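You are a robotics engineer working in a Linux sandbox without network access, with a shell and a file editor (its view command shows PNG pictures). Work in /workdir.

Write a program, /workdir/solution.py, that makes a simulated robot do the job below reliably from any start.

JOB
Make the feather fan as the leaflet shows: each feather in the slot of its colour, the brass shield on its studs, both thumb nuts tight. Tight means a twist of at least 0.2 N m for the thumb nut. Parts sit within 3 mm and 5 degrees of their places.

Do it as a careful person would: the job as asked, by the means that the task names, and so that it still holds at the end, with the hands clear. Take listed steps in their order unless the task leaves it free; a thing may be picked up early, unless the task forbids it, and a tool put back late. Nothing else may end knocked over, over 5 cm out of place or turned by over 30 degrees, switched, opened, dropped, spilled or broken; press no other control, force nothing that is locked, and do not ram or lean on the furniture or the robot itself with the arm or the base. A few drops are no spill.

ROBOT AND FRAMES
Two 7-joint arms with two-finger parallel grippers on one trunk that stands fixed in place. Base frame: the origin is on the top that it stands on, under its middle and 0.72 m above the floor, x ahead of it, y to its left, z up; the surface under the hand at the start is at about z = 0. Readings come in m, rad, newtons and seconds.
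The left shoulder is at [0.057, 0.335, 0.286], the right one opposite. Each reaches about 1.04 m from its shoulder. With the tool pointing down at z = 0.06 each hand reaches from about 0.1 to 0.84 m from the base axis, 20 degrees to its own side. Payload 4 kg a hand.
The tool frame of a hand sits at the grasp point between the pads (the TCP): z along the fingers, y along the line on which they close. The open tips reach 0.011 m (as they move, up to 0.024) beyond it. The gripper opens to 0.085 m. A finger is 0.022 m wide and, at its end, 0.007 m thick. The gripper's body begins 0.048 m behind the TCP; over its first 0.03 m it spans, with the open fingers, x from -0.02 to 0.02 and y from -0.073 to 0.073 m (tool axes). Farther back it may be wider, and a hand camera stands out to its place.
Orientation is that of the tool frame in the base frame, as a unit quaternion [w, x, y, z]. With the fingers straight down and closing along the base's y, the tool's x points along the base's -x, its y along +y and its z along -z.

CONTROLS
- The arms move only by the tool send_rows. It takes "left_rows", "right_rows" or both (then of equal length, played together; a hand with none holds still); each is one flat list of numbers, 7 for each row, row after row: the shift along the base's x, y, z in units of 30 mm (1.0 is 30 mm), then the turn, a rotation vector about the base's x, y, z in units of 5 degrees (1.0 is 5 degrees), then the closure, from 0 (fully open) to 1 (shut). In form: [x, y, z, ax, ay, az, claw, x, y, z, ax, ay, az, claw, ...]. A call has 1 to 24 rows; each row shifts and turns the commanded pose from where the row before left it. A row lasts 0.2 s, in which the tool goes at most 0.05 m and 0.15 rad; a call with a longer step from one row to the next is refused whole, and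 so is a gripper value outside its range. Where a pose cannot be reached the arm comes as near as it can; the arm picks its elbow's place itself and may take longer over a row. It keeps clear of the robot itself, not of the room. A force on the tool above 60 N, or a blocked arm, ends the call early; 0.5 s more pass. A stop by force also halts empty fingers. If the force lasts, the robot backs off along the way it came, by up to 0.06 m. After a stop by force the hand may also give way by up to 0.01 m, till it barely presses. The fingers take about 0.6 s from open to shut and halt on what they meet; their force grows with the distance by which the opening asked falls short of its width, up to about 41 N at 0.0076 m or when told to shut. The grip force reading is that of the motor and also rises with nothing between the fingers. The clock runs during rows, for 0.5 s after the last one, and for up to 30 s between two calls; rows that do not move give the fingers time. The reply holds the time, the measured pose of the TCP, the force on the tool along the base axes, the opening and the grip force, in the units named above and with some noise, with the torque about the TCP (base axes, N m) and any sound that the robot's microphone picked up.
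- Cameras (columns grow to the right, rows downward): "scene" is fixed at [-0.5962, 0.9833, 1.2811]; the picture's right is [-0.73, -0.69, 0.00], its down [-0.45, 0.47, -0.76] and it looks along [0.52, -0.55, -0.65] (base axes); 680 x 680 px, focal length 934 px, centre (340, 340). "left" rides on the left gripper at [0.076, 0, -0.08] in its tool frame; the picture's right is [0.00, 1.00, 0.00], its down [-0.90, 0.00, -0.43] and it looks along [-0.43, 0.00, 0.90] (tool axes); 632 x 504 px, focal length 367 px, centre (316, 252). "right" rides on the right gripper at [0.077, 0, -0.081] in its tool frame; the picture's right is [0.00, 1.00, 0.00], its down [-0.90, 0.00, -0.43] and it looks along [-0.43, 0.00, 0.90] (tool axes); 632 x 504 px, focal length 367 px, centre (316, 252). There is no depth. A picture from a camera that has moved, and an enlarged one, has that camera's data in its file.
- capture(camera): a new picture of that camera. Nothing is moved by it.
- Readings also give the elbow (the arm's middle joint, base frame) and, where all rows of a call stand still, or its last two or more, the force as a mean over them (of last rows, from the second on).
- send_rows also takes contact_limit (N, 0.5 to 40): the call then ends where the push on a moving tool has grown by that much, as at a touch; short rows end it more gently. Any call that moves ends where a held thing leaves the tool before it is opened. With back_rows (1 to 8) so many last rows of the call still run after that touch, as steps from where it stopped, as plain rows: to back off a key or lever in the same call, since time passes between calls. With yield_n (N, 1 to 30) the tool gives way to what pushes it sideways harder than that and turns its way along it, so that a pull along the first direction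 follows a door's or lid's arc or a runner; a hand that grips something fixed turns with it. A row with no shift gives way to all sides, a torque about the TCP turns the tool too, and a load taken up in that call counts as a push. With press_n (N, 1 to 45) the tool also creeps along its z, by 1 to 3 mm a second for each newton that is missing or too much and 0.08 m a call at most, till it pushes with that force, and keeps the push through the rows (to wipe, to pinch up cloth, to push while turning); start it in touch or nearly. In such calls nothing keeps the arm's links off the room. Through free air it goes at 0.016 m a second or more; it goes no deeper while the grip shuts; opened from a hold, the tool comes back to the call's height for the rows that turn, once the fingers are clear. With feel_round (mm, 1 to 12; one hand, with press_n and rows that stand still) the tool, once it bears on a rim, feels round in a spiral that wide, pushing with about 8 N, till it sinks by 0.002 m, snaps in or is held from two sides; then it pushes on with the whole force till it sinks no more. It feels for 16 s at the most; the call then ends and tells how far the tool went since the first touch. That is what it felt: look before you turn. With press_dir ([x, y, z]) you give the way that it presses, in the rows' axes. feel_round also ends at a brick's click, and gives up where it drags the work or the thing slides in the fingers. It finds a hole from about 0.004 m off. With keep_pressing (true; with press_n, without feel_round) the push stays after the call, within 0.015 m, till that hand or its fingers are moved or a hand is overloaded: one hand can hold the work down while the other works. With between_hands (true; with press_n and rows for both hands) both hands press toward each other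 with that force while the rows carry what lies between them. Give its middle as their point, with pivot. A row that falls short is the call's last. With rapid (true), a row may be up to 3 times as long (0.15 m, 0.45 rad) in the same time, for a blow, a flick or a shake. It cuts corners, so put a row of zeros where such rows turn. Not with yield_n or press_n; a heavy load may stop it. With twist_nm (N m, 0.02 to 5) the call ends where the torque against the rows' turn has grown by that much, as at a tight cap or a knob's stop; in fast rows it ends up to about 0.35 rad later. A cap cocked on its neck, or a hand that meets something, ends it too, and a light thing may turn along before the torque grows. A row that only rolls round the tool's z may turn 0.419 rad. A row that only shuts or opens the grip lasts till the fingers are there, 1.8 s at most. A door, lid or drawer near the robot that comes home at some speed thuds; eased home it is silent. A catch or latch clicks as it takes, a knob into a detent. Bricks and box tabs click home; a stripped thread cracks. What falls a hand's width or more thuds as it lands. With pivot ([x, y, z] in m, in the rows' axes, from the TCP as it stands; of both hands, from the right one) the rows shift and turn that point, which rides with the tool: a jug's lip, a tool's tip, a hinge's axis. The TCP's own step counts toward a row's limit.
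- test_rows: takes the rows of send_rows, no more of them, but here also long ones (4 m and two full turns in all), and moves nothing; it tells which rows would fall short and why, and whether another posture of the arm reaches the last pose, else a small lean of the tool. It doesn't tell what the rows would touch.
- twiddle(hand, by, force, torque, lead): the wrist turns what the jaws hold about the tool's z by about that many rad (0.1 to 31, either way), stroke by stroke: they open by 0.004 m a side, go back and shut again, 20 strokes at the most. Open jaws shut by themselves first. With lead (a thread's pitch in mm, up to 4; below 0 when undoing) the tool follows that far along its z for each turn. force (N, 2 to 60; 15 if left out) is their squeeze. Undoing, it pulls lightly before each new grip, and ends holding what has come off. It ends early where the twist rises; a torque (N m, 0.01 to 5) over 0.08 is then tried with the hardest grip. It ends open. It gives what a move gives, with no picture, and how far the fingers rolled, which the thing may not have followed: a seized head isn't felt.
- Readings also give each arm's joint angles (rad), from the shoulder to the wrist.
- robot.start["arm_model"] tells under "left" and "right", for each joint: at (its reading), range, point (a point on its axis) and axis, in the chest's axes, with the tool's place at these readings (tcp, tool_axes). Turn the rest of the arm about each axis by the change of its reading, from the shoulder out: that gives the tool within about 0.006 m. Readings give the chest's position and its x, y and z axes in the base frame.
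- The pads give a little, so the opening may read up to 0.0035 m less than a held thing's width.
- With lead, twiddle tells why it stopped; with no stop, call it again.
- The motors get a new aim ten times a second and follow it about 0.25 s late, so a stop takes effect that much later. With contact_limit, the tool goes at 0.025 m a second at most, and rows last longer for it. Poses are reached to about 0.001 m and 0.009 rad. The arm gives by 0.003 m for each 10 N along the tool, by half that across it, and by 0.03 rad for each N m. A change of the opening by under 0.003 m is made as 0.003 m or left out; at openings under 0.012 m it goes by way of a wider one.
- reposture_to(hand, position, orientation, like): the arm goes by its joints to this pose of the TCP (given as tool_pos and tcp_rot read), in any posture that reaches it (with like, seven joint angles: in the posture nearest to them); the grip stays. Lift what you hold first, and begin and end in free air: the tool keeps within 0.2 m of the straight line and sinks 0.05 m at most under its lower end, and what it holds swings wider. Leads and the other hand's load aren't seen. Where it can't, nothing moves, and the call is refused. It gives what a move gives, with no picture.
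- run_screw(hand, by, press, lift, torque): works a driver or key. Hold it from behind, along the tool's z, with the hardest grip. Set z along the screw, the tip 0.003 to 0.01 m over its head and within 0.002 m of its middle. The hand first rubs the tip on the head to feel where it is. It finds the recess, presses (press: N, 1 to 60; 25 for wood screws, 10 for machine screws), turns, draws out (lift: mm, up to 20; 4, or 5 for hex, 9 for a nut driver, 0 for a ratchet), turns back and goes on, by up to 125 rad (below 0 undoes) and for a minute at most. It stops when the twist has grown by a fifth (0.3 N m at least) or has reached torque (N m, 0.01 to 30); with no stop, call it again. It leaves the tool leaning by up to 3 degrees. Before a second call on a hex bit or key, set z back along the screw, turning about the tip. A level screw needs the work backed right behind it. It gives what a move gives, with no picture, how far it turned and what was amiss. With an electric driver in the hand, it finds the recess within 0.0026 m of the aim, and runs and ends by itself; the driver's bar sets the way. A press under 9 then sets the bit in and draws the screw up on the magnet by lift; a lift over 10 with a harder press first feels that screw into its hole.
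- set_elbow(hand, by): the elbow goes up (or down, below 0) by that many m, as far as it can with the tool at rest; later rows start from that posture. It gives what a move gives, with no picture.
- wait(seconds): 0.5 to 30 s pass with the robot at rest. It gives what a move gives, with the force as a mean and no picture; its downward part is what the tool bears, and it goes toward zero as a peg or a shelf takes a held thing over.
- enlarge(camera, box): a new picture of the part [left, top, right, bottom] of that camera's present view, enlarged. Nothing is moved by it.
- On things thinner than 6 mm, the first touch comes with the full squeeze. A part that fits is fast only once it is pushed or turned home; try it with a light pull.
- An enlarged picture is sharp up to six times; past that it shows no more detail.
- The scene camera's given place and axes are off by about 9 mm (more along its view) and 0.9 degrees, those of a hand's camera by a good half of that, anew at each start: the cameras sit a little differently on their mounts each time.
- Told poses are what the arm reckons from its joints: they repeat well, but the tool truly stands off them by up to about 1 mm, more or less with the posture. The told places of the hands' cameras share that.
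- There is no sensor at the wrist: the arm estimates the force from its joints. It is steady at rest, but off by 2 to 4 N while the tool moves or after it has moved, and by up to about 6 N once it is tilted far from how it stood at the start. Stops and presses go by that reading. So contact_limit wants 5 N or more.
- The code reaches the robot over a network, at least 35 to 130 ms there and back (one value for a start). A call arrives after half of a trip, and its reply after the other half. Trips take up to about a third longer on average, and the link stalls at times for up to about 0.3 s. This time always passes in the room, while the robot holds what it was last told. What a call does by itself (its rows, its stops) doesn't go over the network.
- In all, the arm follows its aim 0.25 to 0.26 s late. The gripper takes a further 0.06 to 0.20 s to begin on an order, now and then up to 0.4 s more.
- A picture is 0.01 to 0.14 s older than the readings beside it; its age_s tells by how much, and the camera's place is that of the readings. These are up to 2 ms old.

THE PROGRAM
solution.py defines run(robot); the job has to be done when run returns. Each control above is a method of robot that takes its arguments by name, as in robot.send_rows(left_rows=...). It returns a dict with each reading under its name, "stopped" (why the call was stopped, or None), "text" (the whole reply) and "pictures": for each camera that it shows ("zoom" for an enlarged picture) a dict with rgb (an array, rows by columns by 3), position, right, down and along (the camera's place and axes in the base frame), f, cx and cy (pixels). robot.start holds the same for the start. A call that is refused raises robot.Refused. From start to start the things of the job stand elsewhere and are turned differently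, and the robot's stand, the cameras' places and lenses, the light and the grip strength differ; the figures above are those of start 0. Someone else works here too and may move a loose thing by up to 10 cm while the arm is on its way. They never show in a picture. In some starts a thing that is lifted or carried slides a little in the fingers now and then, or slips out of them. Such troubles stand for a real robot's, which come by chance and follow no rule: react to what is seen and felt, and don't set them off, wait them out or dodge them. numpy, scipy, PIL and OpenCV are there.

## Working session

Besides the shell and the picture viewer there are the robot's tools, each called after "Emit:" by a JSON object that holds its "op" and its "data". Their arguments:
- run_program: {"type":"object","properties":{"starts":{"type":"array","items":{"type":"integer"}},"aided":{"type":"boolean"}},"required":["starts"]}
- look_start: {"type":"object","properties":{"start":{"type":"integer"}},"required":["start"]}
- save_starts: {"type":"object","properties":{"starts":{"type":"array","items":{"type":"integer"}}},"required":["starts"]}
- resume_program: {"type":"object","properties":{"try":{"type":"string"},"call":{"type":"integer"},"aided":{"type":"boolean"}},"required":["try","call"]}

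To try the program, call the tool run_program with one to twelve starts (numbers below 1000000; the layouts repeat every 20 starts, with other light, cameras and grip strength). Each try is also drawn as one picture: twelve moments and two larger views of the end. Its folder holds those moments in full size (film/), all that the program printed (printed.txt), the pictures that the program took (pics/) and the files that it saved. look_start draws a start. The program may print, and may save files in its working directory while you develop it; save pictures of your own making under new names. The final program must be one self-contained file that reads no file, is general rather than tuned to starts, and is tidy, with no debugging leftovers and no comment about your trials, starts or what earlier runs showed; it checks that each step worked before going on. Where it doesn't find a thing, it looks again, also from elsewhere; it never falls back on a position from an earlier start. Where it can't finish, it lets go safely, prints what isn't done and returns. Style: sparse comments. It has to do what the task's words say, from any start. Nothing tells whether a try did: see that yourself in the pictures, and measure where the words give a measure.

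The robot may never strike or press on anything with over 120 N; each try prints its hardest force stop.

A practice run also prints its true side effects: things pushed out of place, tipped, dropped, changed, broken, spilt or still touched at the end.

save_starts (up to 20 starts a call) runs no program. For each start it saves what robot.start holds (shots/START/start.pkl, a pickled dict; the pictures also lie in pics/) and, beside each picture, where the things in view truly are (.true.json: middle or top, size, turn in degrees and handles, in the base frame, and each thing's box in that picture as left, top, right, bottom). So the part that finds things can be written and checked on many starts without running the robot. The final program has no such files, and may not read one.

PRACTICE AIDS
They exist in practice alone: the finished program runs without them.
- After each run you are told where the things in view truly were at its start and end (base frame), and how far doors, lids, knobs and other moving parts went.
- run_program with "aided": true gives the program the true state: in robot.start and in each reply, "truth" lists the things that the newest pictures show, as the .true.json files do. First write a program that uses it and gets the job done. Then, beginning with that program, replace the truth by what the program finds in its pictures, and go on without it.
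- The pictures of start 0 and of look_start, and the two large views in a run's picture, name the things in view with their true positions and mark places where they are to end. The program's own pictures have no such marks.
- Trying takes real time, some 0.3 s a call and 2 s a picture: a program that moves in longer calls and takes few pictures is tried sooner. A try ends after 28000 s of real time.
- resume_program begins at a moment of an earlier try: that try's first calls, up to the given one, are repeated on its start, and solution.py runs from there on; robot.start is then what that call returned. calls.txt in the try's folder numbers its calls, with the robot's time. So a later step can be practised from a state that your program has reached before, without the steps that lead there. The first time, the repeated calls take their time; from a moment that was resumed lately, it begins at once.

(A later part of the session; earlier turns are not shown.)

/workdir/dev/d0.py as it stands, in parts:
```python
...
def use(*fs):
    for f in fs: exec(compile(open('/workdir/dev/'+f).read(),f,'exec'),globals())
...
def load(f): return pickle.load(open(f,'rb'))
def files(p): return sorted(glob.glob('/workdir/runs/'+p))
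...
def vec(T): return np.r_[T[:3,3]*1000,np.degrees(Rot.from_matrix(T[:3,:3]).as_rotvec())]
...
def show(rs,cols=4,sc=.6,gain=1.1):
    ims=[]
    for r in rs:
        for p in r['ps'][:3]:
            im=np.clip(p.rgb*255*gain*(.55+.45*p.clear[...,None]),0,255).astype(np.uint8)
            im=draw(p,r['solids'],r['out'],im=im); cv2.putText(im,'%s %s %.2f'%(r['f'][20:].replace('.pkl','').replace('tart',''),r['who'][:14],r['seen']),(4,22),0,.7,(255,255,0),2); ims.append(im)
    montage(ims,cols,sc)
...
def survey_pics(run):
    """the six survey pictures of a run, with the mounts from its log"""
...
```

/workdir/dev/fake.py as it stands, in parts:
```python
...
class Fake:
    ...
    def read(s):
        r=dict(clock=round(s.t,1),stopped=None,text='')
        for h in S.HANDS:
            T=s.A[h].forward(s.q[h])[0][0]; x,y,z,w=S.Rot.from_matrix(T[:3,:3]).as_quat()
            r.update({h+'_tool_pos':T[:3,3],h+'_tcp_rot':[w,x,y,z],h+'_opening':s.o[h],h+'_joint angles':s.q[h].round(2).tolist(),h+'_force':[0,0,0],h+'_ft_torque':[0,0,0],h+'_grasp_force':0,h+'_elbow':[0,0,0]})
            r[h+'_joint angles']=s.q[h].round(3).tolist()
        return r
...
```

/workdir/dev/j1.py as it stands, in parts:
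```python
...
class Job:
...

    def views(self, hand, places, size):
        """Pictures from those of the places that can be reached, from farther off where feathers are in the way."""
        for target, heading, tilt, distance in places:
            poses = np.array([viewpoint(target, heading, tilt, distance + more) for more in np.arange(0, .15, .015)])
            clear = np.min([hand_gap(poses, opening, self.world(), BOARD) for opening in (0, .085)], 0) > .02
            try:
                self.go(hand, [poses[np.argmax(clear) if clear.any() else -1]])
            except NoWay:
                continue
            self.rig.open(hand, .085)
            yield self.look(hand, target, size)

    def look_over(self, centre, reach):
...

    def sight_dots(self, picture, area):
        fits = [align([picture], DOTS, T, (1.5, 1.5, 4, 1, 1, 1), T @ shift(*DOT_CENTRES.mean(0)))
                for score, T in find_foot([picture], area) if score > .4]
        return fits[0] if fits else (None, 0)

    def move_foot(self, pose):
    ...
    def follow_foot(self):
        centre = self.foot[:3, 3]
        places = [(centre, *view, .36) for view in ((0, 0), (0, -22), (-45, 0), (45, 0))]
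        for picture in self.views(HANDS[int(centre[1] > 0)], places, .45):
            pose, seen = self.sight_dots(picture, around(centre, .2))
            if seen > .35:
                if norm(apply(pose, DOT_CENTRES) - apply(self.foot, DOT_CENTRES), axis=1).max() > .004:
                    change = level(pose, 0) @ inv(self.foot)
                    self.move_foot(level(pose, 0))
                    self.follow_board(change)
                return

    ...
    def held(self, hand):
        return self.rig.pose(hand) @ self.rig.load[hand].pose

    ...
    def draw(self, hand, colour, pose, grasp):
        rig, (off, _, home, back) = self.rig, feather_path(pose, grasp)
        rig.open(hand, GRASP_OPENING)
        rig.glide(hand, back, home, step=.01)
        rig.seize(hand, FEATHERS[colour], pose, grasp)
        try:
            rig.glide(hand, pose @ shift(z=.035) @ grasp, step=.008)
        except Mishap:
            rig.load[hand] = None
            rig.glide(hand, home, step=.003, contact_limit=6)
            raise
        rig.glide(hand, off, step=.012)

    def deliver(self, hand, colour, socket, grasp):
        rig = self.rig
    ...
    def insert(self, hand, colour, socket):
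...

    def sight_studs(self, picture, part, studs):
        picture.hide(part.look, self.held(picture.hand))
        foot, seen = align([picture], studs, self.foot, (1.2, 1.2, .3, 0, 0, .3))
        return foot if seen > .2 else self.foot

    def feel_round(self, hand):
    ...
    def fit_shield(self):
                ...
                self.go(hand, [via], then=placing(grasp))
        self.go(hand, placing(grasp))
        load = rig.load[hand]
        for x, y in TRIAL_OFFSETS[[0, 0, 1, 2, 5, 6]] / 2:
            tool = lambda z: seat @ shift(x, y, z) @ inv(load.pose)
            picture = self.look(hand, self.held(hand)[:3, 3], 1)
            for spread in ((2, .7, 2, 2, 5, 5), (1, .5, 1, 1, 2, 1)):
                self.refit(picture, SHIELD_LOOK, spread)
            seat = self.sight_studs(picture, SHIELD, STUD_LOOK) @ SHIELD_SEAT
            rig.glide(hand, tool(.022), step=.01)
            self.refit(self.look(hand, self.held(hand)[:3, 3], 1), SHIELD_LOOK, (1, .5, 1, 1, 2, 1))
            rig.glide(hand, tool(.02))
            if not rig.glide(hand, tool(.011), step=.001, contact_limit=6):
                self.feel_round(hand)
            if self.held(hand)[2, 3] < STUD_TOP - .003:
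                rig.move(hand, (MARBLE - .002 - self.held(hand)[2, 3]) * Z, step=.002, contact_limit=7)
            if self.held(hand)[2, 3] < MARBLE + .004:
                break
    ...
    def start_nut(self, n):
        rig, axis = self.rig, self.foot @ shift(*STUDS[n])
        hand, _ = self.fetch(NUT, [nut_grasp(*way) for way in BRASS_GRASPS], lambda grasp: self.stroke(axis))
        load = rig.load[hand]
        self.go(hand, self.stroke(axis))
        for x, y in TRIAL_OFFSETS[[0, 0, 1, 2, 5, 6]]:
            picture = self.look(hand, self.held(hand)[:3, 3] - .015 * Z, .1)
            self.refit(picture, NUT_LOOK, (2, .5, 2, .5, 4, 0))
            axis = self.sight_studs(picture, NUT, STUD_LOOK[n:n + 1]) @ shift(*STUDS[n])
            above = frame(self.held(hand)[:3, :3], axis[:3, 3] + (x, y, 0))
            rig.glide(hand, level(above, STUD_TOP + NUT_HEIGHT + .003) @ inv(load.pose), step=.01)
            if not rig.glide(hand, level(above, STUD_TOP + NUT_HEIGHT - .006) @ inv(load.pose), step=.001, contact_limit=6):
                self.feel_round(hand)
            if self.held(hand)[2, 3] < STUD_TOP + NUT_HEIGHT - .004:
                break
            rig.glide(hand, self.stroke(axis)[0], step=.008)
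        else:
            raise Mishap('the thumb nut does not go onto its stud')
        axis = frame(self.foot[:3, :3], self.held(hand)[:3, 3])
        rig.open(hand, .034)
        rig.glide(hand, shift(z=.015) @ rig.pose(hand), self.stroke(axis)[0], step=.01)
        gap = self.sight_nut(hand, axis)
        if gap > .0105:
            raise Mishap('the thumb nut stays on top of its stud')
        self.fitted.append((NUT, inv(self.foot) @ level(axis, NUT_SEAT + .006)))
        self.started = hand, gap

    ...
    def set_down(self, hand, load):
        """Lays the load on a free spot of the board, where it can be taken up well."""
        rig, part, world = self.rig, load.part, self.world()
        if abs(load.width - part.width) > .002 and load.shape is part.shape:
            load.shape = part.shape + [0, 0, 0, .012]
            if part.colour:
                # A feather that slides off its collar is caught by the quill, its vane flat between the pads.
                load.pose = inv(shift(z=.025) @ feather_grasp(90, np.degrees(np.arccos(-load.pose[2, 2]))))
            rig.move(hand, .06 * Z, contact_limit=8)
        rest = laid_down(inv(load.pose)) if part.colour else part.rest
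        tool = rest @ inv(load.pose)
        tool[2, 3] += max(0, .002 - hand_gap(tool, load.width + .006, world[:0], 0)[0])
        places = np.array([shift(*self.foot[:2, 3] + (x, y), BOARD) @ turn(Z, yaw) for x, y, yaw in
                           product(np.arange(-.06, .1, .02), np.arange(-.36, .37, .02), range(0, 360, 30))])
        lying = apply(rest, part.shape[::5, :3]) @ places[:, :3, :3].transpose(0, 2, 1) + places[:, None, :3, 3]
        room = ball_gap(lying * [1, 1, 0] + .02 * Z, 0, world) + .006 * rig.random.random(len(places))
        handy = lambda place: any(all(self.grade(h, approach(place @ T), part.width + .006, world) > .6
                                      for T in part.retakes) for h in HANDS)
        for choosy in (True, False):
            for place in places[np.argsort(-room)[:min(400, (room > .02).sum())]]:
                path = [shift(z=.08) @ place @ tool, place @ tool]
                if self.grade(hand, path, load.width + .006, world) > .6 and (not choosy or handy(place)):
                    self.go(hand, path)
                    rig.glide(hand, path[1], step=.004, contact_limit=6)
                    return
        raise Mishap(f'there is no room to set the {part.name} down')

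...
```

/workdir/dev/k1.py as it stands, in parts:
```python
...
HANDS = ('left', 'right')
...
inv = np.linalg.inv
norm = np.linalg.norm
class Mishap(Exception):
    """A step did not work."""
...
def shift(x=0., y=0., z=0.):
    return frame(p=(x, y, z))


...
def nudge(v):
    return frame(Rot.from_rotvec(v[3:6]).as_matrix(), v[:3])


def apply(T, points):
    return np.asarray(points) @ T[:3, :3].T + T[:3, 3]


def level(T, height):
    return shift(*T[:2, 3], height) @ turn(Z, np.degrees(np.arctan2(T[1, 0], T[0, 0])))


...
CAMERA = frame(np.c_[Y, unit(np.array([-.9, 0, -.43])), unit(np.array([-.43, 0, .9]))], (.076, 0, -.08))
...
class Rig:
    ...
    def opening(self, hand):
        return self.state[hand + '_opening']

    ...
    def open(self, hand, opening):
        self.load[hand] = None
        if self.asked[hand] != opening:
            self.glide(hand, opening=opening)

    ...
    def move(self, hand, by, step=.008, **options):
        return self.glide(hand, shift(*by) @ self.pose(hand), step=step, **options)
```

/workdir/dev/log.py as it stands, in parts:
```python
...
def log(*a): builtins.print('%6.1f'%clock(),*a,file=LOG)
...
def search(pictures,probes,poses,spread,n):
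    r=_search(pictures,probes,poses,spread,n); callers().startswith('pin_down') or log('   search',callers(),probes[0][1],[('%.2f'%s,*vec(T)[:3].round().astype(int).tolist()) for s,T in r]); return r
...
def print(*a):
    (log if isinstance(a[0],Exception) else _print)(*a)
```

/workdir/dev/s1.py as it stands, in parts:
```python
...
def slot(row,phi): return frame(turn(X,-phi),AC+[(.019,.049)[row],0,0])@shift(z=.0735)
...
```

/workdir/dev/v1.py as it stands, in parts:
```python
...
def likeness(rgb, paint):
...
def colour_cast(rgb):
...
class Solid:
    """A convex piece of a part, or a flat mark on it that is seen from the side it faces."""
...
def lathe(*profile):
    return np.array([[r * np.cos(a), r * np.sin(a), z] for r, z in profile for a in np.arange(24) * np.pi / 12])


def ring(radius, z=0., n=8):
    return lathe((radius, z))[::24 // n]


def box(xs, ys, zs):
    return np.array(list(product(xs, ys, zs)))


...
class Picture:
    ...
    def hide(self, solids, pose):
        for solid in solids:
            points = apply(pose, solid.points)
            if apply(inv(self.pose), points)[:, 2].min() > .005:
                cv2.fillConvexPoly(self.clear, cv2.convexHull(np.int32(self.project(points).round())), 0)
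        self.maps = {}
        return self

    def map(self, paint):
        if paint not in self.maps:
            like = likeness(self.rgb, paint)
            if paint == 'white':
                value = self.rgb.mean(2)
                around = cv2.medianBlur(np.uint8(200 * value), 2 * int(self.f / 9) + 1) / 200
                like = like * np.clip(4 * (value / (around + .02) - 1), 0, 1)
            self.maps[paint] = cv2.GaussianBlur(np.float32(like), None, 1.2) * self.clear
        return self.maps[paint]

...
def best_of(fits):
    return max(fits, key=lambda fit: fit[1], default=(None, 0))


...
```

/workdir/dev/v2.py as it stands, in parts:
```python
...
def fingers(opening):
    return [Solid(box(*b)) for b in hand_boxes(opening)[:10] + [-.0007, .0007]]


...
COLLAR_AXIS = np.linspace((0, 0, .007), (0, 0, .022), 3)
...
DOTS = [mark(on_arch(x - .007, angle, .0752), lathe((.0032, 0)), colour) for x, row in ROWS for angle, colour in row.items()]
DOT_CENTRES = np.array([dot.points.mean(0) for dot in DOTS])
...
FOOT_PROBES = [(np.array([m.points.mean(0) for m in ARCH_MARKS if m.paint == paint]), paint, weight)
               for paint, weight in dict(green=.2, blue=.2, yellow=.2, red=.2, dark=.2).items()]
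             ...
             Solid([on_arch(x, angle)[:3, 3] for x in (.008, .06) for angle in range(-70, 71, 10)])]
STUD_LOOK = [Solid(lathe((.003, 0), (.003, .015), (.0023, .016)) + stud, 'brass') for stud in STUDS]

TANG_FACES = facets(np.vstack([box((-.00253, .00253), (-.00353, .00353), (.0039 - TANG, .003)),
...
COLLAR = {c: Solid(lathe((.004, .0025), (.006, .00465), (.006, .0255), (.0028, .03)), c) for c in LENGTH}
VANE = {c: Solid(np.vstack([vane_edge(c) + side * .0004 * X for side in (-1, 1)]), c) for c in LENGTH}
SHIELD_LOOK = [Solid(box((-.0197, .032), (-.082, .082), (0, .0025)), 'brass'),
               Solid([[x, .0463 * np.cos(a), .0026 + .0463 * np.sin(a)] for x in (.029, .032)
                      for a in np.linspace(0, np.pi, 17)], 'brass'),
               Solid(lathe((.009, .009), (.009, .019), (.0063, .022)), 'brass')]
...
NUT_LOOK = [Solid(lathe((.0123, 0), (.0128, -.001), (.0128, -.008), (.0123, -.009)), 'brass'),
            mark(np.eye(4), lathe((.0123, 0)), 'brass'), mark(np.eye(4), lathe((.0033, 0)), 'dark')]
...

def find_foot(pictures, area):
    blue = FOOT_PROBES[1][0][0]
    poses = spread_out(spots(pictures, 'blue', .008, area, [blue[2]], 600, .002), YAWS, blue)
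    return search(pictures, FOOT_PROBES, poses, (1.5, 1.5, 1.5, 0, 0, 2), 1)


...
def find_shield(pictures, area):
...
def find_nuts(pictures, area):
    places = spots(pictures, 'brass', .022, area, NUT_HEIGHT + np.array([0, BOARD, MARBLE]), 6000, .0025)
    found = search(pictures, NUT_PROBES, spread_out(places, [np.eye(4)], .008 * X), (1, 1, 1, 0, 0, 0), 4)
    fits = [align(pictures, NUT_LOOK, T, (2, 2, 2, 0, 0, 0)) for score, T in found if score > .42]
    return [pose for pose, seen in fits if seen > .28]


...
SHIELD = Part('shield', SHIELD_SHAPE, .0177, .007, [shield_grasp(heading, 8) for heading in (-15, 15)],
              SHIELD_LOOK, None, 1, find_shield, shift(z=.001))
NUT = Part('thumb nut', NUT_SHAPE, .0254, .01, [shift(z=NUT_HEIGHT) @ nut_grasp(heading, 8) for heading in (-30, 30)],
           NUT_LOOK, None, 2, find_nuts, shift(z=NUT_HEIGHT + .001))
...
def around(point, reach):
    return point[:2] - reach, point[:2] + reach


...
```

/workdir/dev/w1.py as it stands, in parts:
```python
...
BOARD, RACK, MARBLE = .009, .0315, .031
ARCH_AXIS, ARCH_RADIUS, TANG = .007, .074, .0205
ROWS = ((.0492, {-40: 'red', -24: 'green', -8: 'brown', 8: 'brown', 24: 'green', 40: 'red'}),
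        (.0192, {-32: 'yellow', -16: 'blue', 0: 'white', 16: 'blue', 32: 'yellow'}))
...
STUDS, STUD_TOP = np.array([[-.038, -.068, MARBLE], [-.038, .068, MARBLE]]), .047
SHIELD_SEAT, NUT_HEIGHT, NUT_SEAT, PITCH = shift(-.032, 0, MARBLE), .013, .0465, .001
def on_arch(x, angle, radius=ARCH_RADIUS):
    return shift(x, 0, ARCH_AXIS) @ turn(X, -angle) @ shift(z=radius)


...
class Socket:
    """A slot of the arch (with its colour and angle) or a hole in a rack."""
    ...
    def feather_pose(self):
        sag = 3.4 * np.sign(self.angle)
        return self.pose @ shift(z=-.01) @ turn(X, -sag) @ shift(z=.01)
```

View /workdir/pics/m.png

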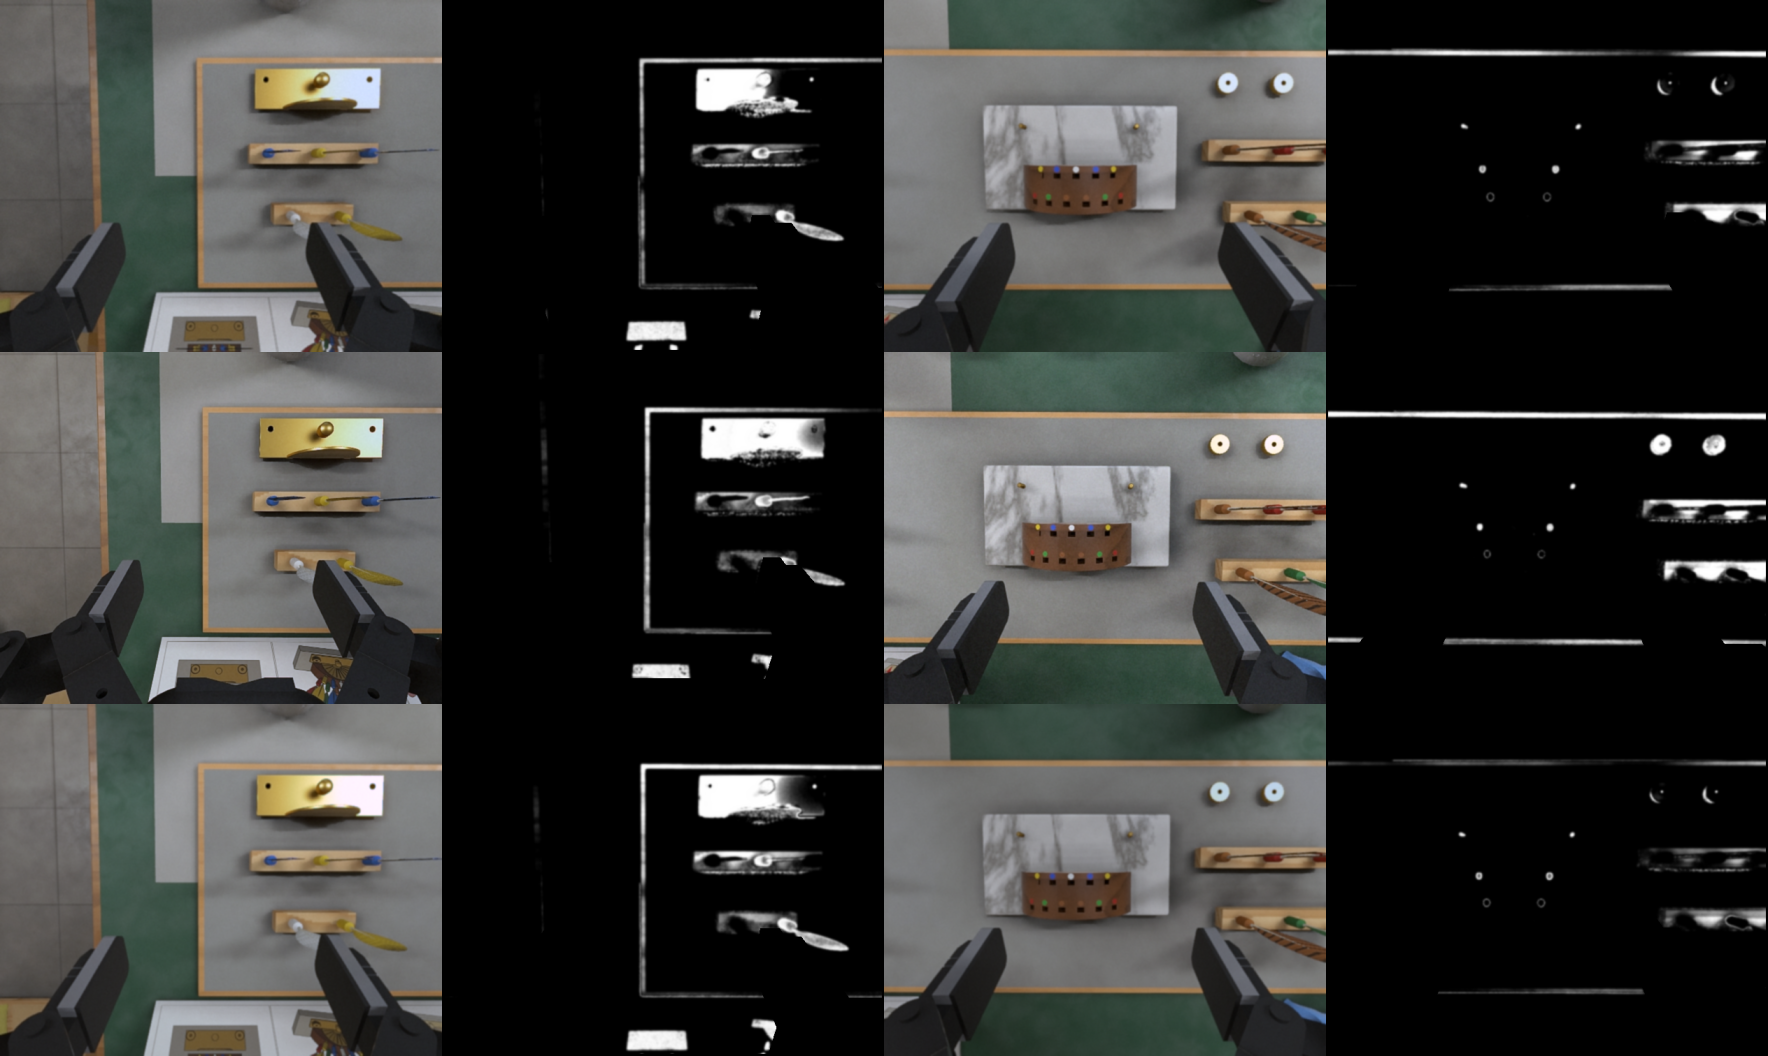

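```bash
cd /workdir/dev; cp v1.py old/v1_027.py; cp v2.py old/v2_027.py; python - <<'EOF'
s=open('v1.py').read()
s=s.replace("""            like = likeness(self.rgb, paint)
            if paint == 'white':
                value = self.rgb.mean(2)
""","""            like, value = likeness(self.rgb, paint), self.rgb.mean(2)
            if paint == 'brass':
                # Where brass mirrors a lamp it has the lamp's colour.
                like = np.maximum(like, np.clip(4 * (value / np.percentile(value, 70) - 1.55), 0, 1))
            if paint == 'white':
""")
open('v1.py','w').write(s)
EOF
cat > c65.py <<'EOF'
exec(open('d0.py').read())
import re
if sys.argv[1]=='old': use('old/v1_027.py'); use('v2.py')
WORK=np.array([[.1,-.55],[.55,.55]])
RK=[(.3,.265,'brown'),(.3,.327,'red'),(.3,.389,'red'),(.38,.295,'brown'),(.38,.357,'green'),(.38,.419,'green'),(.3,-.235,'blue'),(.3,-.297,'yellow'),(.3,-.359,'blue'),(.38,-.265,'yellow'),(.38,-.327,'white')]
_al=align; _pd=pin_down
for d in files('02[4567]_*'):
    run=os.path.basename(d)
    try: ps=survey_pics(run)
    except Exception as e: continue
    for p in ps:
        for x,y,c in RK: p.hide([VANE[c]],shift(x,y,RACK))
    S=[]
    def pin_down(*a):
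        r=_pd(*a); S.append(r[1]); return r
    sh=find_shield(ps,WORK); N=[]
    def align(*a):
        r=_al(*a); N.append(r[1]); return r
    nu=find_nuts(ps,WORK); align=_al
    es=[np.abs(vec(T)[:3]-[209,-290,19]).max().round(1) for T in sh]; en=[min(np.abs(vec(T)[:3]-[215,y,22]).max() for y in (270,340)).round(1) for T in nu]
    print(run,'shield',es,np.round(S,2),'nuts',en,np.round(N,2),'' if len(es)==1 and len(en)==2 and max(es+en)<3 else '<<<',flush=True)
EOF
(python c65.py old > /tmp/o65.txt &) ; time python c65.py new > /tmp/n65.txt; sleep 5; echo OLD; grep -c . /tmp/o65.txt; grep '<<<' /tmp/o65.txt | sed 's/np.float64//g'; echo NEW; cat /tmp/n65.txt | sed 's/np.float64//g'
```

```text
OLD
48
024_start55 shield [(3.2)] [0.43 0.3 ] nuts [(1.0), (2.8)] [0.35 0.34 0.21 0.18] <<<
024_start58 shield [(0.8)] [0.52 0.52] nuts [(2.4)] [0.29 0.26 0.22 0.21] <<<
027_start91 shield [] [0.17 0.08] nuts [(1.1)] [0.25 0.36 0.14 0.21] <<<
027_start94 shield [(4.3)] [0.41 0.09] nuts [(0.5), (0.4)] [0.5  0.46 0.16 0.14] <<<
027_start99 shield [(4.2)] [0.46 0.32] nuts [(1.6), (1.2)] [0.39 0.36 0.2  0.14] <<<
NEW
024_start55 shield [(3.2)] [0.43 0.3 ] nuts [(1.0), (2.8)] [0.35 0.34 0.21 0.18] <<<
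024_start56 shield [(2.2)] [0.58 0.58] nuts [(1.3), (1.1)] [0.46 0.45 0.21 0.22] 
024_start57 shield [(0.9)] [0.58 0.38] nuts [(1.3), (1.3)] [0.47 0.47 0.23 0.21] 
024_start58 shield [(0.8)] [0.52 0.52] nuts [(2.4)] [0.29 0.26 0.22 0.04] <<<
024_start59 shield [(1.4)] [0.52 0.34] nuts [(0.9), (1.1)] [0.47 0.48 0.21 0.2 ] 
024_start60 shield [(0.7)] [0.52 0.52] nuts [(1.3), (1.1)] [0.47 0.49 0.22 0.19] 
024_start61 shield [(0.3)] [0.52 0.34] nuts [(2.1), (1.8)] [0.43 0.43 0.22 0.2 ] 
024_start62 shield [(1.0)] [0.58 0.58] nuts [(1.0), (0.8)] [0.46 0.46 0.23 0.22] 
024_start63 shield [(2.4)] [0.47 0.32] nuts [(0.6), (0.6)] [0.45 0.44 0.19 0.09] 
024_start64 shield [(2.1)] [0.51 0.34] nuts [(1.7), (0.6)] [0.48 0.47 0.21 0.2 ] 
024_start65 shield [(1.1)] [0.62 0.62] nuts [(1.1), (0.9)] [0.49 0.45 0.22 0.23] 
024_start66 shield [(1.4)] [0.58 0.37] nuts [(1.3), (1.0)] [0.49 0.48 0.23 0.22] 
025_start67 shield [(1.3)] [0.57 0.36] nuts [(2.1), (1.9)] [0.49 0.45 0.23 0.24] 
025_start68 shield [(0.7)] [0.49 0.32] nuts [(0.3), (0.6)] [0.38 0.37 0.17 0.18] 
025_start69 shield [(0.7)] [0.6  0.37] nuts [(0.9), (1.0)] [0.48 0.5  0.23 0.22] 
025_start70 shield [(0.8)] [0.58 0.36] nuts [(1.6), (1.7)] [0.5  0.48 0.21 0.19] 
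025_start71 shield [(0.7)] [0.5 0.5] nuts [(0.7), (0.6)] [0.4  0.39 0.2  0.07] 
025_start72 shield [(1.4)] [0.58 0.58] nuts [(1.5), (1.4)] [0.49 0.47 0.22 0.21] 
025_start73 shield [(1.4)] [0.6  0.38] nuts [(1.5), (0.9)] [0.41 0.42 0.24 0.23] 
025_start74 shield [(1.1)] [0.52 0.29] nuts [(0.6), (0.6)] [0.45 0.45 0.15 0.13] 
025_start75 shield [(1.7)] [0.58 0.36] nuts [(1.9), (1.9)] [0.48 0.51 0.22 0.21] 
025_start76 shield [(0.6)] [0.55 0.55] nuts [(1.8), (1.1)] [0.43 0.44 0.2  0.22] 
025_start77 shield [(1.5)] [0.6  0.38] nuts [(1.3), (0.6)] [0.38 0.38 0.22 0.24] 
025_start78 shield [(1.5)] [0.54 0.16] nuts [(1.8), (1.0)] [0.36 0.34 0.16 0.18] 
026_start79 shield [(1.1)] [0.48 0.33] nuts [(2.1), (2.8)] [0.36 0.35 0.18 0.21] 
026_start80 shield [(0.7)] [0.52 0.52] nuts [(0.6), (0.8)] [0.42 0.42 0.24 0.21] 
026_start81 shield [(0.6)] [0.57 0.35] nuts [(1.1), (1.8)] [0.4  0.39 0.23 0.11] 
026_start82 shield [(1.5)] [0.47 0.33] nuts [(0.4), (0.9)] [0.47 0.47 0.2  0.19] 
026_start83 shield [(2.2)] [0.39 0.3 ] nuts [(1.4), (0.5)] [0.5  0.48 0.19 0.05] 
026_start84 shield [(0.3)] [0.57 0.56] nuts [(0.3), (0.2)] [0.47 0.46 0.21 0.23] 
026_start85 shield [(1.1)] [0.52 0.52] nuts [(0.8), (0.8)] [0.49 0.48 0.23 0.11] 
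026_start86 shield [(1.2)] [0.53 0.35] nuts [(0.8), (1.5)] [0.41 0.4  0.23 0.21] 
026_start87 shield [(0.9)] [0.52 0.34] nuts [(1.9), (1.5)] [0.44 0.44 0.23 0.22] 
026_start88 shield [(1.3)] [0.54 0.36] nuts [(0.6), (0.4)] [0.48 0.47 0.23 0.21] 
026_start89 shield [(1.8)] [0.55 0.16] nuts [(0.5), (1.0)] [0.46 0.44 0.19 0.21] 
026_start90 shield [(1.7)] [0.57 0.37] nuts [(1.0), (0.8)] [0.48 0.48 0.24 0.22] 
027_start100 shield [(0.8)] [0.56 0.36] nuts [(0.7), (1.8)] [0.43 0.44 0.21 0.22] 
027_start101 shield [(0.5)] [0.57 0.56] nuts [(0.3), (0.4)] [0.42 0.41 0.22 0.21] 
027_start102 shield [(0.7)] [0.51 0.51] nuts [(1.9), (1.1)] [0.42 0.44 0.2  0.22] 
027_start91 shield [(1.3)] [0.52 0.35] nuts [(1.2), (1.3)] [0.36 0.36 0.18 0.16] 
027_start92 shield [(2.1)] [0.46 0.46] nuts [(0.5), (0.7)] [0.46 0.47 0.21 0.16] 
027_start93 shield [(2.0)] [0.43 0.43] nuts [(1.8), (2.0)] [0.45 0.47 0.23 0.11] 
027_start94 shield [(4.5)] [0.41 0.09] nuts [(0.5), (0.5)] [0.49 0.46 0.18 0.15] <<<
027_start95 shield [(1.1)] [0.6  0.38] nuts [(0.6), (0.3)] [0.5  0.48 0.22 0.22] 
027_start96 shield [(0.3)] [0.51 0.51] nuts [(1.3), (1.9)] [0.41 0.43 0.21 0.21] 
027_start97 shield [(1.3)] [0.49 0.26] nuts [(1.2), (1.8)] [0.46 0.46 0.21 0.15] 
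027_start98 shield [(1.1)] [0.57 0.57] nuts [(1.2), (1.0)] [0.42 0.41 0.24 0.22] 
027_start99 shield [(4.0)] [0.46 0.32] nuts [(1.5), (0.9)] [0.35 0.39 0.2  0.16] <<<
real	3m41.375s
user	3m38.168s
sys	0m0.925s
```

```bash
cd /workdir/dev; for r in 94 99 100; do grep -h -A17 "# fit_shield" /workdir/runs/027_start$r/log.txt | grep -v route | cut -c1-150; done
```

```text
 675.6 # fit_shield call 334 real 1961
 694.9    align 149 fetch<fit_shield 0.51 [-1.4  0.2  1.5 -0.4 -0.4 -0.6]
 699.1    align 150 fetch<fit_shield 0.38 [-0.9  0.6  1.1  0.1 -0.3 -0.1]
 703.3    seized left (-31, 8) 0.018 39.6
 705.9    fetched shield left (-30, 8) 0.018
 713.5    align 151 refit<fit_shield 0.48 [ 0.   0.3 -0.5  0.1  0.3  0.1]
 713.5    align 152 refit<fit_shield 0.49 [ 0.   0.1  0.   0.  -0.1  0. ]
 713.5    align 153 sight_studs<fit_shield 0.31 [-0.5  0.5  0.   0.   0.  -0.1]
 715.1    align 154 refit<fit_shield 0.46 [-0.1  0.1  0.  -0.1 -0.3 -0. ]
 718.4    stop {'contact_limit': 7} stopped in row 7 ( F [-2.0, -1.5, -1.8] o 0.018
 723.8    align 155 fit_shield<persist 0.49 [ 0.3 -0.7  0.9  0.3 -0.2  0.2]
 723.8 # start_nut call 360 real 2066
 745.7    align 156 fetch<start_nut 0.46 [-0.6 -1.3 -1.2 -0.2  0.3  0. ]
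 749.8    align 157 fetch<start_nut 0.49 [ 0.6 -0.  -0.6 -0.2  0.3  0. ]
 754.3    seized right (14, 8) 0.0252 40.3
 682.2 # fit_shield call 331 real 1949
 701.8    align 146 fetch<fit_shield 0.50 [-1.2  0.1  1.8 -0.6 -0.2 -1.2]
 705.9    align 147 fetch<fit_shield 0.45 [-0.6  0.4  1.4  0.5 -0.1  0.2]
 710.0    seized left (-31, 8) 0.018 42.1
 712.8    fetched shield left (-30, 8) 0.018
 720.8    align 148 refit<fit_shield 0.51 [-0.3  0.5  0.5  0.2  1.7 -0.3]
 720.8    align 149 refit<fit_shield 0.51 [-0.   0.1  0.   0.1 -0.   0. ]
 720.8    align 150 sight_studs<fit_shield 0.30 [-0.2 -0.5 -0.   0.   0.  -0. ]
 722.4    align 151 refit<fit_shield 0.50 [-0.2 -0.2 -0.3 -0.3 -0.5 -0.1]
 725.9    stop {'contact_limit': 7} stopped in row 6 ( F [-0.3, 0.5, -2.0] o 0.018
 731.1    align 152 fit_shield<persist 0.49 [ 0.2  0.9  0.5  0.3 -0.1 -0.3]
 731.1 # start_nut call 357 real 2075
 753.9    align 153 fetch<start_nut 0.48 [-1.   0.3 -0.5 -0.1  0.   0.2]
 758.2    align 154 fetch<start_nut 0.50 [ 1.1 -0.1 -0.2 -0.1  0.4  0. ]
 762.9    seized right (18, 8) 0.0247 42.3
 692.0 # fit_shield call 327 real 2017
 711.8    align 146 fetch<fit_shield 0.52 [ 0.1  0.8  0.2 -0.2 -0.3 -0.2]
 716.0    align 147 fetch<fit_shield 0.42 [0.8 0.  0.4 0.1 0.3 0.2]
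 720.5    seized left (-30, 8) 0.018 24.8
 723.1    fetched shield left (-30, 8) 0.018
 731.1    align 148 refit<fit_shield 0.52 [ 0.1 -0.1 -0.2  0.3 -0.4  0.4]
 731.1    align 149 refit<fit_shield 0.52 [ 0.  -0.  -0.1  0.  -0.1  0. ]
 731.1    align 150 sight_studs<fit_shield 0.21 [ 0.2 -0.2  0.   0.   0.  -0. ]
 732.8    align 151 refit<fit_shield 0.49 [-1.4  0.6 -0.3  0.5  1.6 -0.3]
 733.8    stop {'contact_limit': 6} stopped in row 6 ( F [1.4, -0.7, -2.5] o 0.018
 735.7    stop {'feel_round': 4} stopped in row 2 (left hand): it sank and bears again, or is held from two sides; the comm F [-0.9, -0.9, -1.9] o 0.0
 745.1    felt [279.2  83.8  33.1  -0.9  -0.4  -3.5]
 745.1    stop {'contact_limit': 7} stopped in row 3 ( F [-0.6, -1.6, -2.7] o 0.018
 749.5    align 152 fit_shield<persist 0.43 [ 0.7 -0.9  2.   0.3 -0.3 -0.2]
 749.5 # start_nut call 354 real 2155
```

```bash
cd /workdir/dev; python - <<'EOF'
s=open('j1.py').read()
def rep(a,b,n=1):
    global s
    assert s.count(a)==n,(a,s.count(a)); s=s.replace(a,b)
rep("""    def views(self, hand, places, size):
""","""    def views(self, hand, places, size, look=None):
""")
rep("""            yield self.look(hand, target, size)
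""","""            yield (look or self.look)(hand, target, size)
""")
rep("""    def sight_dots(self, picture, area):
        fits = [align([picture], DOTS, T, (1.5, 1.5, 4, 1, 1, 1), T @ shift(*DOT_CENTRES.mean(0)))
                for score, T in find_foot([picture], area) if score > .4]
        return fits[0] if fits else (None, 0)
""","""    def sight_foot(self, picture, area):
        \"\"\"Where the foot stands, going by its dots and by the feathers in it.\"\"\"
        seated = [(inv(self.foot) @ slot.feather_pose(), slot.holds) for slot in self.slots if slot.holds]
        look = DOTS + [Solid(apply(T, solid.points), c) for T, c in seated for solid in (COLLAR[c], VANE[c])]
        probes = FOOT_PROBES + [(apply(T, COLLAR_AXIS), c, .05) for T, c in seated]
        return best_of(align([picture], look, T, (1.5, 1.5, 4, 1, 1, 1), T @ shift(*DOT_CENTRES.mean(0)))
                       for score, T in find_foot([picture], probes, area) if score > .4)
""")
s=s.replace('self.sight_dots(','self.sight_foot(')
rep("""places, .45):
""","""places, .45, self.cameras.take):
""")
rep("""            except Mishap:
                rig.move(hand, .05 * socket.pose[:3, 2])
                raise
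""","""            except Mishap:
                # A feather that has slid down into the socket, or sticks in it, is left there.
                sunk = rig.opening(hand) < .009 and (inv(socket.pose) @ self.held(hand))[2, 3] < TANG + .008
                if sunk or not rig.move(hand, .05 * socket.pose[:3, 2], contact_limit=10):
                    rig.load[hand] = None
                raise
""")
rep("""            rig.move(hand, .06 * Z, contact_limit=8)
""","""            if not rig.move(hand, .06 * Z, contact_limit=10):
                return
""")
rep("""    def sight_studs(self, picture, part, studs):
        picture.hide(part.look, self.held(picture.hand))
        foot, seen = align([picture], studs, self.foot, (1.2, 1.2, .3, 0, 0, .3))
        return foot if seen > .2 else self.foot
""","""    def sight_seat(self, picture):
        picture.hide(SHIELD_LOOK, self.held(picture.hand))
        foot, seen = align([picture], STUD_LOOK, self.foot, (1.2, 1.2, .3, 0, 0, .3))
        return (foot if seen > .2 else self.foot) @ SHIELD_SEAT

    def sight_stud(self, picture, axis):
        \"\"\"A stud is faint against the shield, so the marble's edge is fitted along with it.\"\"\"
        picture.hide(NUT_LOOK, self.held(picture.hand))
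        look = [Solid(apply(inv(axis) @ self.foot, MARBLE_LOOK.points), 'white')] + 3 * [STUD_IN_SHIELD]
        pose, seen = best_of(align([picture], look, axis @ shift(*start), (2, 2, .3, 0, 0, .3))
                             for start in (0 * Z, *ring(.003, n=4)))
        return pose if seen > .3 else axis
""")
rep("""            seat = self.sight_studs(picture, SHIELD, STUD_LOOK) @ SHIELD_SEAT
""","""            seat = self.sight_seat(picture)
""")
rep("""            axis = self.sight_studs(picture, NUT, STUD_LOOK[n:n + 1]) @ shift(*STUDS[n])
""","""            axis = self.sight_stud(picture, self.foot @ shift(*STUDS[n]))
""")
rep("""            if self.held(hand)[2, 3] < STUD_TOP + NUT_HEIGHT - .004:
                break
""","""            *aside, height = (self.held(hand) - axis)[:3, 3]
            if norm(aside) < .005 and MARBLE + height < STUD_TOP + NUT_HEIGHT - .004:
                break
""")
rep("""        if gap > .0105:
            raise Mishap('the thumb nut stays on top of its stud')
""","""        if not .0025 < gap < .0105:
            self.loose[NUT.name].insert(0, level(axis, NUT_SEAT + gap))
            raise Mishap('the thumb nut does not sit on the thread')
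""")
open('j1.py','w').write(s)
s=open('v2.py').read()
rep("""def find_foot(pictures, area):
""","""def find_foot(pictures, probes, area):
""")
rep("""    return search(pictures, FOOT_PROBES, poses, (1.5, 1.5, 1.5, 0, 0, 2), 1)
""","""    return search(pictures, probes, poses, (1.5, 1.5, 1.5, 0, 0, 2), 1)
""")
rep("""STUD_LOOK = [Solid(lathe((.003, 0), (.003, .015), (.0023, .016)) + stud, 'brass') for stud in STUDS]
""","""MARBLE_LOOK = Solid(box((-.064, .064), (-.12, .12), (BOARD, MARBLE - .001)), 'white')
STUD_LOOK = [Solid(lathe((.003, 0), (.003, .015), (.0023, .016)) + stud, 'brass') for stud in STUDS]
STUD_IN_SHIELD = Solid(lathe((.003, .0025), (.003, .015), (.0023, .016)), 'brass')
""")
open('v2.py','w').write(s)
EOF
grep -n "follow_foot\|SURVEY" /workdir/runs/027_start93/log.txt | head -3; head -5 /workdir/runs/027_start93/calls.txt; grep -n -E "^ *(49[2-9]|50[0-4])\b" /workdir/runs/027_start93/calls.txt | cut -c1-200; ls /workdir/runs/027_start93/pics | tail -8; cat c37.py | head -30; cat c54.py | head -30
```

```text
42:  96.5 SURVEY foot [309.1  84.4   0.    0.    0.    0.5] [array([ 3.5, -1.7,  6.2,  0. , -0.4,  0.7]), array([-5.4,  1.8, -5.2,  0.4,  0.3, -0.4])] [('red', 297.0, 390.0), ('red', 301.0, 327.0), ('green', 379.0, 359.0), ('green', 378.0, 418.0), ('brown', 299.0, 262.0), ('brown', 376.0, 298.0), ('yellow', 375.0, -264.0), ('yellow', 298.0, -295.0), ('blue', 297.0, -233.0), ('blue', 296.0, -358.0), ('white', 378.0, -327.0)] [297.  389.9  31.5   0.    0.    0.9] {'shield': [array([ 207. , -290.1,   19.9,    0. ,    0. ,    0.8])], 'thumb nut': [array([214.4, 270.7,  23.9,   0. ,   0. ,   0. ]), array([214.4, 340.7,  23.7,   0. ,   0. ,   0. ])]}
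380:1045.9 # follow_foot call 492 real 3075
382:1049.1    align 189 sight_dots<follow_foot 0.24 [-0.2 -0.  -1.2 -0.2 -0.1  0.1]
1 10.3 s reposture_to
2 13.6 s reposture_to
3 14.4 s send_rows
4 14.4 s capture
5 17.8 s reposture_to
492:492 1045.9 s send_rows
493:493 1047.9 s reposture_to
494:494 1049.1 s send_rows
495:495 1049.1 s enlarge
496:496 1051.4 s reposture_to
497:497 1051.5 s enlarge
498:498 1055.7 s reposture_to
499:499 1055.7 s enlarge
500:500 1060.7 s reposture_to
501:501 1060.7 s enlarge
502:502 1061.0 s capture
503:503 1061.0 s capture
504:504 1061.1 s capture
748_zoom.json
748_zoom.png
752_scene.json
752_scene.png
753_left.json
753_left.png
754_right.json
754_right.png
exec(open('/workdir/dev/dry.py').read().split("if __name__")[0])
import pickle,re
P.pose=np.eye(4)
def fresh(nlong=0,nshort=0):
    r,j=make(0); know(j); j.park('left'); j.park('right')
    for s in j.rows[0][:nlong]+j.rows[1][:nshort]:
        h=[h for h in j.holes if h.holds==s.colour][-1]; s.holds,h.holds=h.holds,None
    return r,j
S.Job.follow_foot=lambda s:None; S.find_hole=lambda ps,pose:pose
def rv(v): return nudge(np.r_[np.array(v[:3])/1000,np.radians(v[3:])])
def lost(j,c): h=[h for h in j.holes if h.holds==c][0]; h.holds=None
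def flat_after(T):
    yaw=np.degrees(np.arctan2(T[1,2],T[0,2])); return shift(*T[:2,3],.015)@turn(Z,yaw)@turn(Y,92)
which=sys.argv[1]
if which=='lay':
  for colour,hand,g,w in (('green','left',feather_grasp(195,30),.0029),('red','left',feather_grasp(-105,42),.0117),('white','right',low_grasp(15,90),.0117),('green','right',low_grasp(75,60),.0117)):
    r,j=fresh(2) if colour!='white' else fresh(6,2); lost(j,colour); t=time.time()
    j.go(hand,[shift(.3,.05*SIDE[hand],.25)@pointing(0,20)]); r.want=r.o[hand]=w; j.rig.asked[hand]=0; j.rig.state=r.read()
    L=j.rig.load[hand]=Load(FEATHERS[colour],inv(g),w); L.shelved=True
    j.set_down(hand,L); T=j.held(hand); print(colour,hand,'laid',S.vec(T),'axis',T[:3,2]*10,'roll',T[2,1],round(time.time()-t))
    j.rig.load[hand]=None; j.let_go(); r.want=.0117; t=time.time()
    j.pick_up(colour,flat_after(T)); print('   missing',j.missing(),round(time.time()-t))
if which=='drag':
    r,j=fresh(6,1); lost(j,'blue'); t=time.time(); T=rv([354.2,374.1,16.5,-77.7,30.3,27.5]); r.want=.0117
    print(j.pick_up('blue',T),j.last_place,j.missing(),round(time.time()-t))
    T[:2,3]+=j.last_place[:2]-apply(T,.0145*Z)[:2]; print(j.pick_up('blue',T),j.last_place,j.missing(),round(time.time()-t))
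    r,j=fresh(0); lost(j,'red'); t=time.time(); T=rv([341.7,336.1,15.4,64.1,66.5,-87.2])
    j.recover=lambda c:j.pick_up(c,T if not j.hand or 1 else T)
    print(j.persist(j.fill,j.rows[0]),j.missing(),[s.holds for s in j.rows[0]],round(time.time()-t))
if which=='brass':
exec(open('d0.py').read())
import re
def ex_at(run,t):
    for l in open('/workdir/runs/%s/log.txt'%run):
        m=re.match(r' *([\d.]+) +align (\d+) examine',l)
        if m and abs(float(m[1])-t)<.2: return recs(run,int(m[2]))[0]
if __name__=='__main__':
    rs=[ex_at(*a) for a in (('025_start74',1604.9),('025_start75',730.0),('025_start75',1541.6),('025_start76',607.8),('025_start76',1071.6),('025_start78',952.0),('025_start77',1203.5),('025_start77',1243.3),('025_start77',1264.4))]
    for r in rs: print(r['f'][-22:],'%.2f'%r['seen'],vec(r['out']).round(1).tolist()); r['ps']=r['ps'][:1]
    show(rs,3,.7,1.2)
```

```bash
cd /workdir/dev; cat > c66.py <<'EOF'
exec(open('d0.py').read())
import re
use('j0.py','j1.py')
def mounts(run):
    line=[l for l in open('/workdir/runs/%s/log.txt'%run) if 'SURVEY' in l][0]
    ms=[np.array([float(v) for v in a.split(',')]) for a in re.findall(r'array\(\[([^\]]*)\]\)',line)[:2]]
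    return {h:nudge(np.r_[m[:3]/1000,np.radians(m[3:])]) for h,m in zip(HANDS,ms)}
def shot(run,k,hand):
    f=files(run+'/pics/%03d_*.png'%k)[0]; d=json.load(open(f[:-3]+'json')); d['rgb']=cv2.imread(f)[...,::-1]
    cast=colour_cast(cv2.imread([g for g in files(run+'/pics/*_%s.png'%hand) if '000_' not in g][0])[...,::-1])
    p=Picture(d,hand,mounts(run)[hand],cast); return p.hide(fingers(.085),p.told@inv(CAMERA))
class J: pass
def job(filled):
    j=J(); j.foot=shift(.31,.085); j.slots=[Socket(j.foot@on_arch(x,a),c,a) for x,row in ROWS for a,c in row.items()]
    for s in j.slots[:filled]: s.holds=s.colour
    return j
rs=[]
for run,ks,filled in (('027_start93',(495,497,499,501),11),('027_start91',(390,391,392,393,514),11),('027_start97',(429,430,431,432,433),8),('027_start98',range(296,303),9)):
    for k in ks:
        if not files(run+'/pics/%03d_zoom.png'%k): continue
        p=shot(run,k,'right'); j=job(filled); t=time.time()
        S=[]; _s=search
        def search(*a):
            r=_s(*a); S.append(round(float(r[0][0]),2)); return r
        T,seen=Job.sight_foot(j,p,around(j.foot[:3,3],.2)); search=_s
        print(run,k,S,'%.2f'%seen,None if T is None else vec(T).round(1),'%.1fs'%(time.time()-t))
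        if T is not None:
            look=DOTS+[Solid(apply(inv(j.foot)@s.feather_pose(),x.points),s.holds) for s in j.slots if s.holds for x in (COLLAR[s.holds],VANE[s.holds])]
            rs.append(dict(ps=[p],solids=look,out=T,seen=seen,who='',f=' '*20+run+' %d'%k))
show(rs[:8],4,.7)
EOF
python c66.py; grep -E "ODD" /workdir/runs/027_start97/log.txt | tail -3 | cut -c1-300;  grep -E "DONE|##" /workdir/runs/027_start97/log.txt | cut -c1-80 | tail -22
```

```text
 556.3    ODD [('green feather', [0.304, -0.145, 0.014], 81.0, 92), ('feather board', [0.33, 0.0, 0.016], -90.0, 0)]
 659.7    ODD [('green feather', [0.431, 0.165, 0.024], 65.0, 82), ('feather board', [0.33, 0.0, 0.016], -90.0, 0)]
1164.3    ODD [('marble fan foot', [0.324, 0.09, 0.045], -91.0, 0), ('yellow feather', [0.32, 0.268, 0.076], -91.0, 2), ('feather board', [0.342, 0.004, 0.016], -91.0, 0)]
 814.7    DONE true-est [-3.7 -5.1 -1.9] yaw -90.0 tilt 12
 814.7 ## brown [302.0, 263.0] -> 8 left (-165, 30) call 279 real 1892
 844.5    DONE true-est [ 0.   4.3 -2.1] yaw -90.0 tilt 11
 844.5 ## green [378.0, 418.0] -> 24 left (-105, 42) call 302 real 1995
 872.3    DONE true-est [ 0.8  5.  -0.8] yaw -90.0 tilt 28
 872.3 ## red [298.0, 328.0] -> 40 left (-165, 30) call 320 real 2074
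 898.3    DONE true-est [-3.4  4.8 -1.2] yaw -90.0 tilt 44
 898.3 ## yellow [379.0, -266.0] -> [381.0, 295.0] left (-105, 42) call 338 real
 956.5    DONE true-est [-0.9  0.2  0. ] yaw -90.0 tilt 0
 956.5 ## yellow [381.0, 295.0] -> -32 right (-15, 25) call 364 real 2305
1002.6    DONE true-est [ 0.5 -4.2 -1.5] yaw -90.0 tilt 36
1002.6 ## blue [299.0, -233.0] -> -16 left (-15, 30) call 385 real 2409
1043.4    DONE true-est [-0.7 -4.3 -0.7] yaw -90.0 tilt 20
1043.4 ## yellow [299.0, -298.0] -> [301.0, 265.0] left (-105, 42) call 406 real
1205.8 ## yellow [319.0, 269.0] -> 32 right (45, 35) call 466 real 2883
1268.9    DONE true-est [-0.7  3.8 -1.8] yaw -91.0 tilt 36
1268.9 ## blue [300.0, -354.0] -> [318.0, 270.0] left (-105, 42) call 487 real 3
1317.5    DONE true-est [1.5 1.8 0. ] yaw -91.0 tilt 2
1317.5 ## blue [318.0, 270.0] -> 16 right (15, 30) call 510 real 3143
1352.0    DONE true-est [ 1.   2.8 -1.2] yaw -91.0 tilt 20
1352.0 ## white [381.0, -328.0] -> 0 left (-15, 30) call 529 real 3223
1399.5    DONE true-est [ 2.9 -0.9 -1.5] yaw -91.0 tilt 3Traceback (most recent call last):
  File "/workdir/dev/c66.py", line 25, in <module>
    T,seen=Job.sight_foot(j,p,around(j.foot[:3,3],.2)); search=_s
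           ~~~~~~~~~~~~~~^^^^^^^^^^^^^^^^^^^^^^^^^^^^^
  File "j1.py", line 110, in sight_foot
    for score, T in find_foot([picture], probes, area) if score > .4)
                    ~~~~~~~~~^^^^^^^^^^^^^^^^^^^^^^^^^
  File "v2.py", line 64, in find_foot
    return search(pictures, probes, poses, (1.5, 1.5, 1.5, 0, 0, 2), 1)
  File "/workdir/dev/c66.py", line 24, in search
    r=_s(*a); S.append(round(float(r[0][0]),2)); return r
                                   ~^^^
IndexError: list index out of range
```

```bash
cd /workdir/dev; ls /workdir/runs/027_start93/pics | grep -E "^(49|50)" | tr '\n' ' '; echo; cat /workdir/runs/027_start93/pics/495_zoom.json | head -c 700; echo; ls /workdir/runs/027_start93/pics | head -24 | tr '\n' ' '
```

```text
498_zoom.json 498_zoom.png 502_zoom.json 502_zoom.png 504_zoom.json 504_zoom.png 

000_left.json 000_left.png 000_right.json 000_right.png 000_scene.json 000_scene.png 005_right.json 005_right.png 008_right.json 008_right.png 010_right.json 010_right.png 016_left.json 016_left.png 018_left.json 018_left.png 021_left.json 021_left.png 024_zoom.json 024_zoom.png 026_zoom.json 026_zoom.png 030_zoom.json 030_zoom.png cat: /workdir/runs/027_start93/pics/495_zoom.json: No such file or directory
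```

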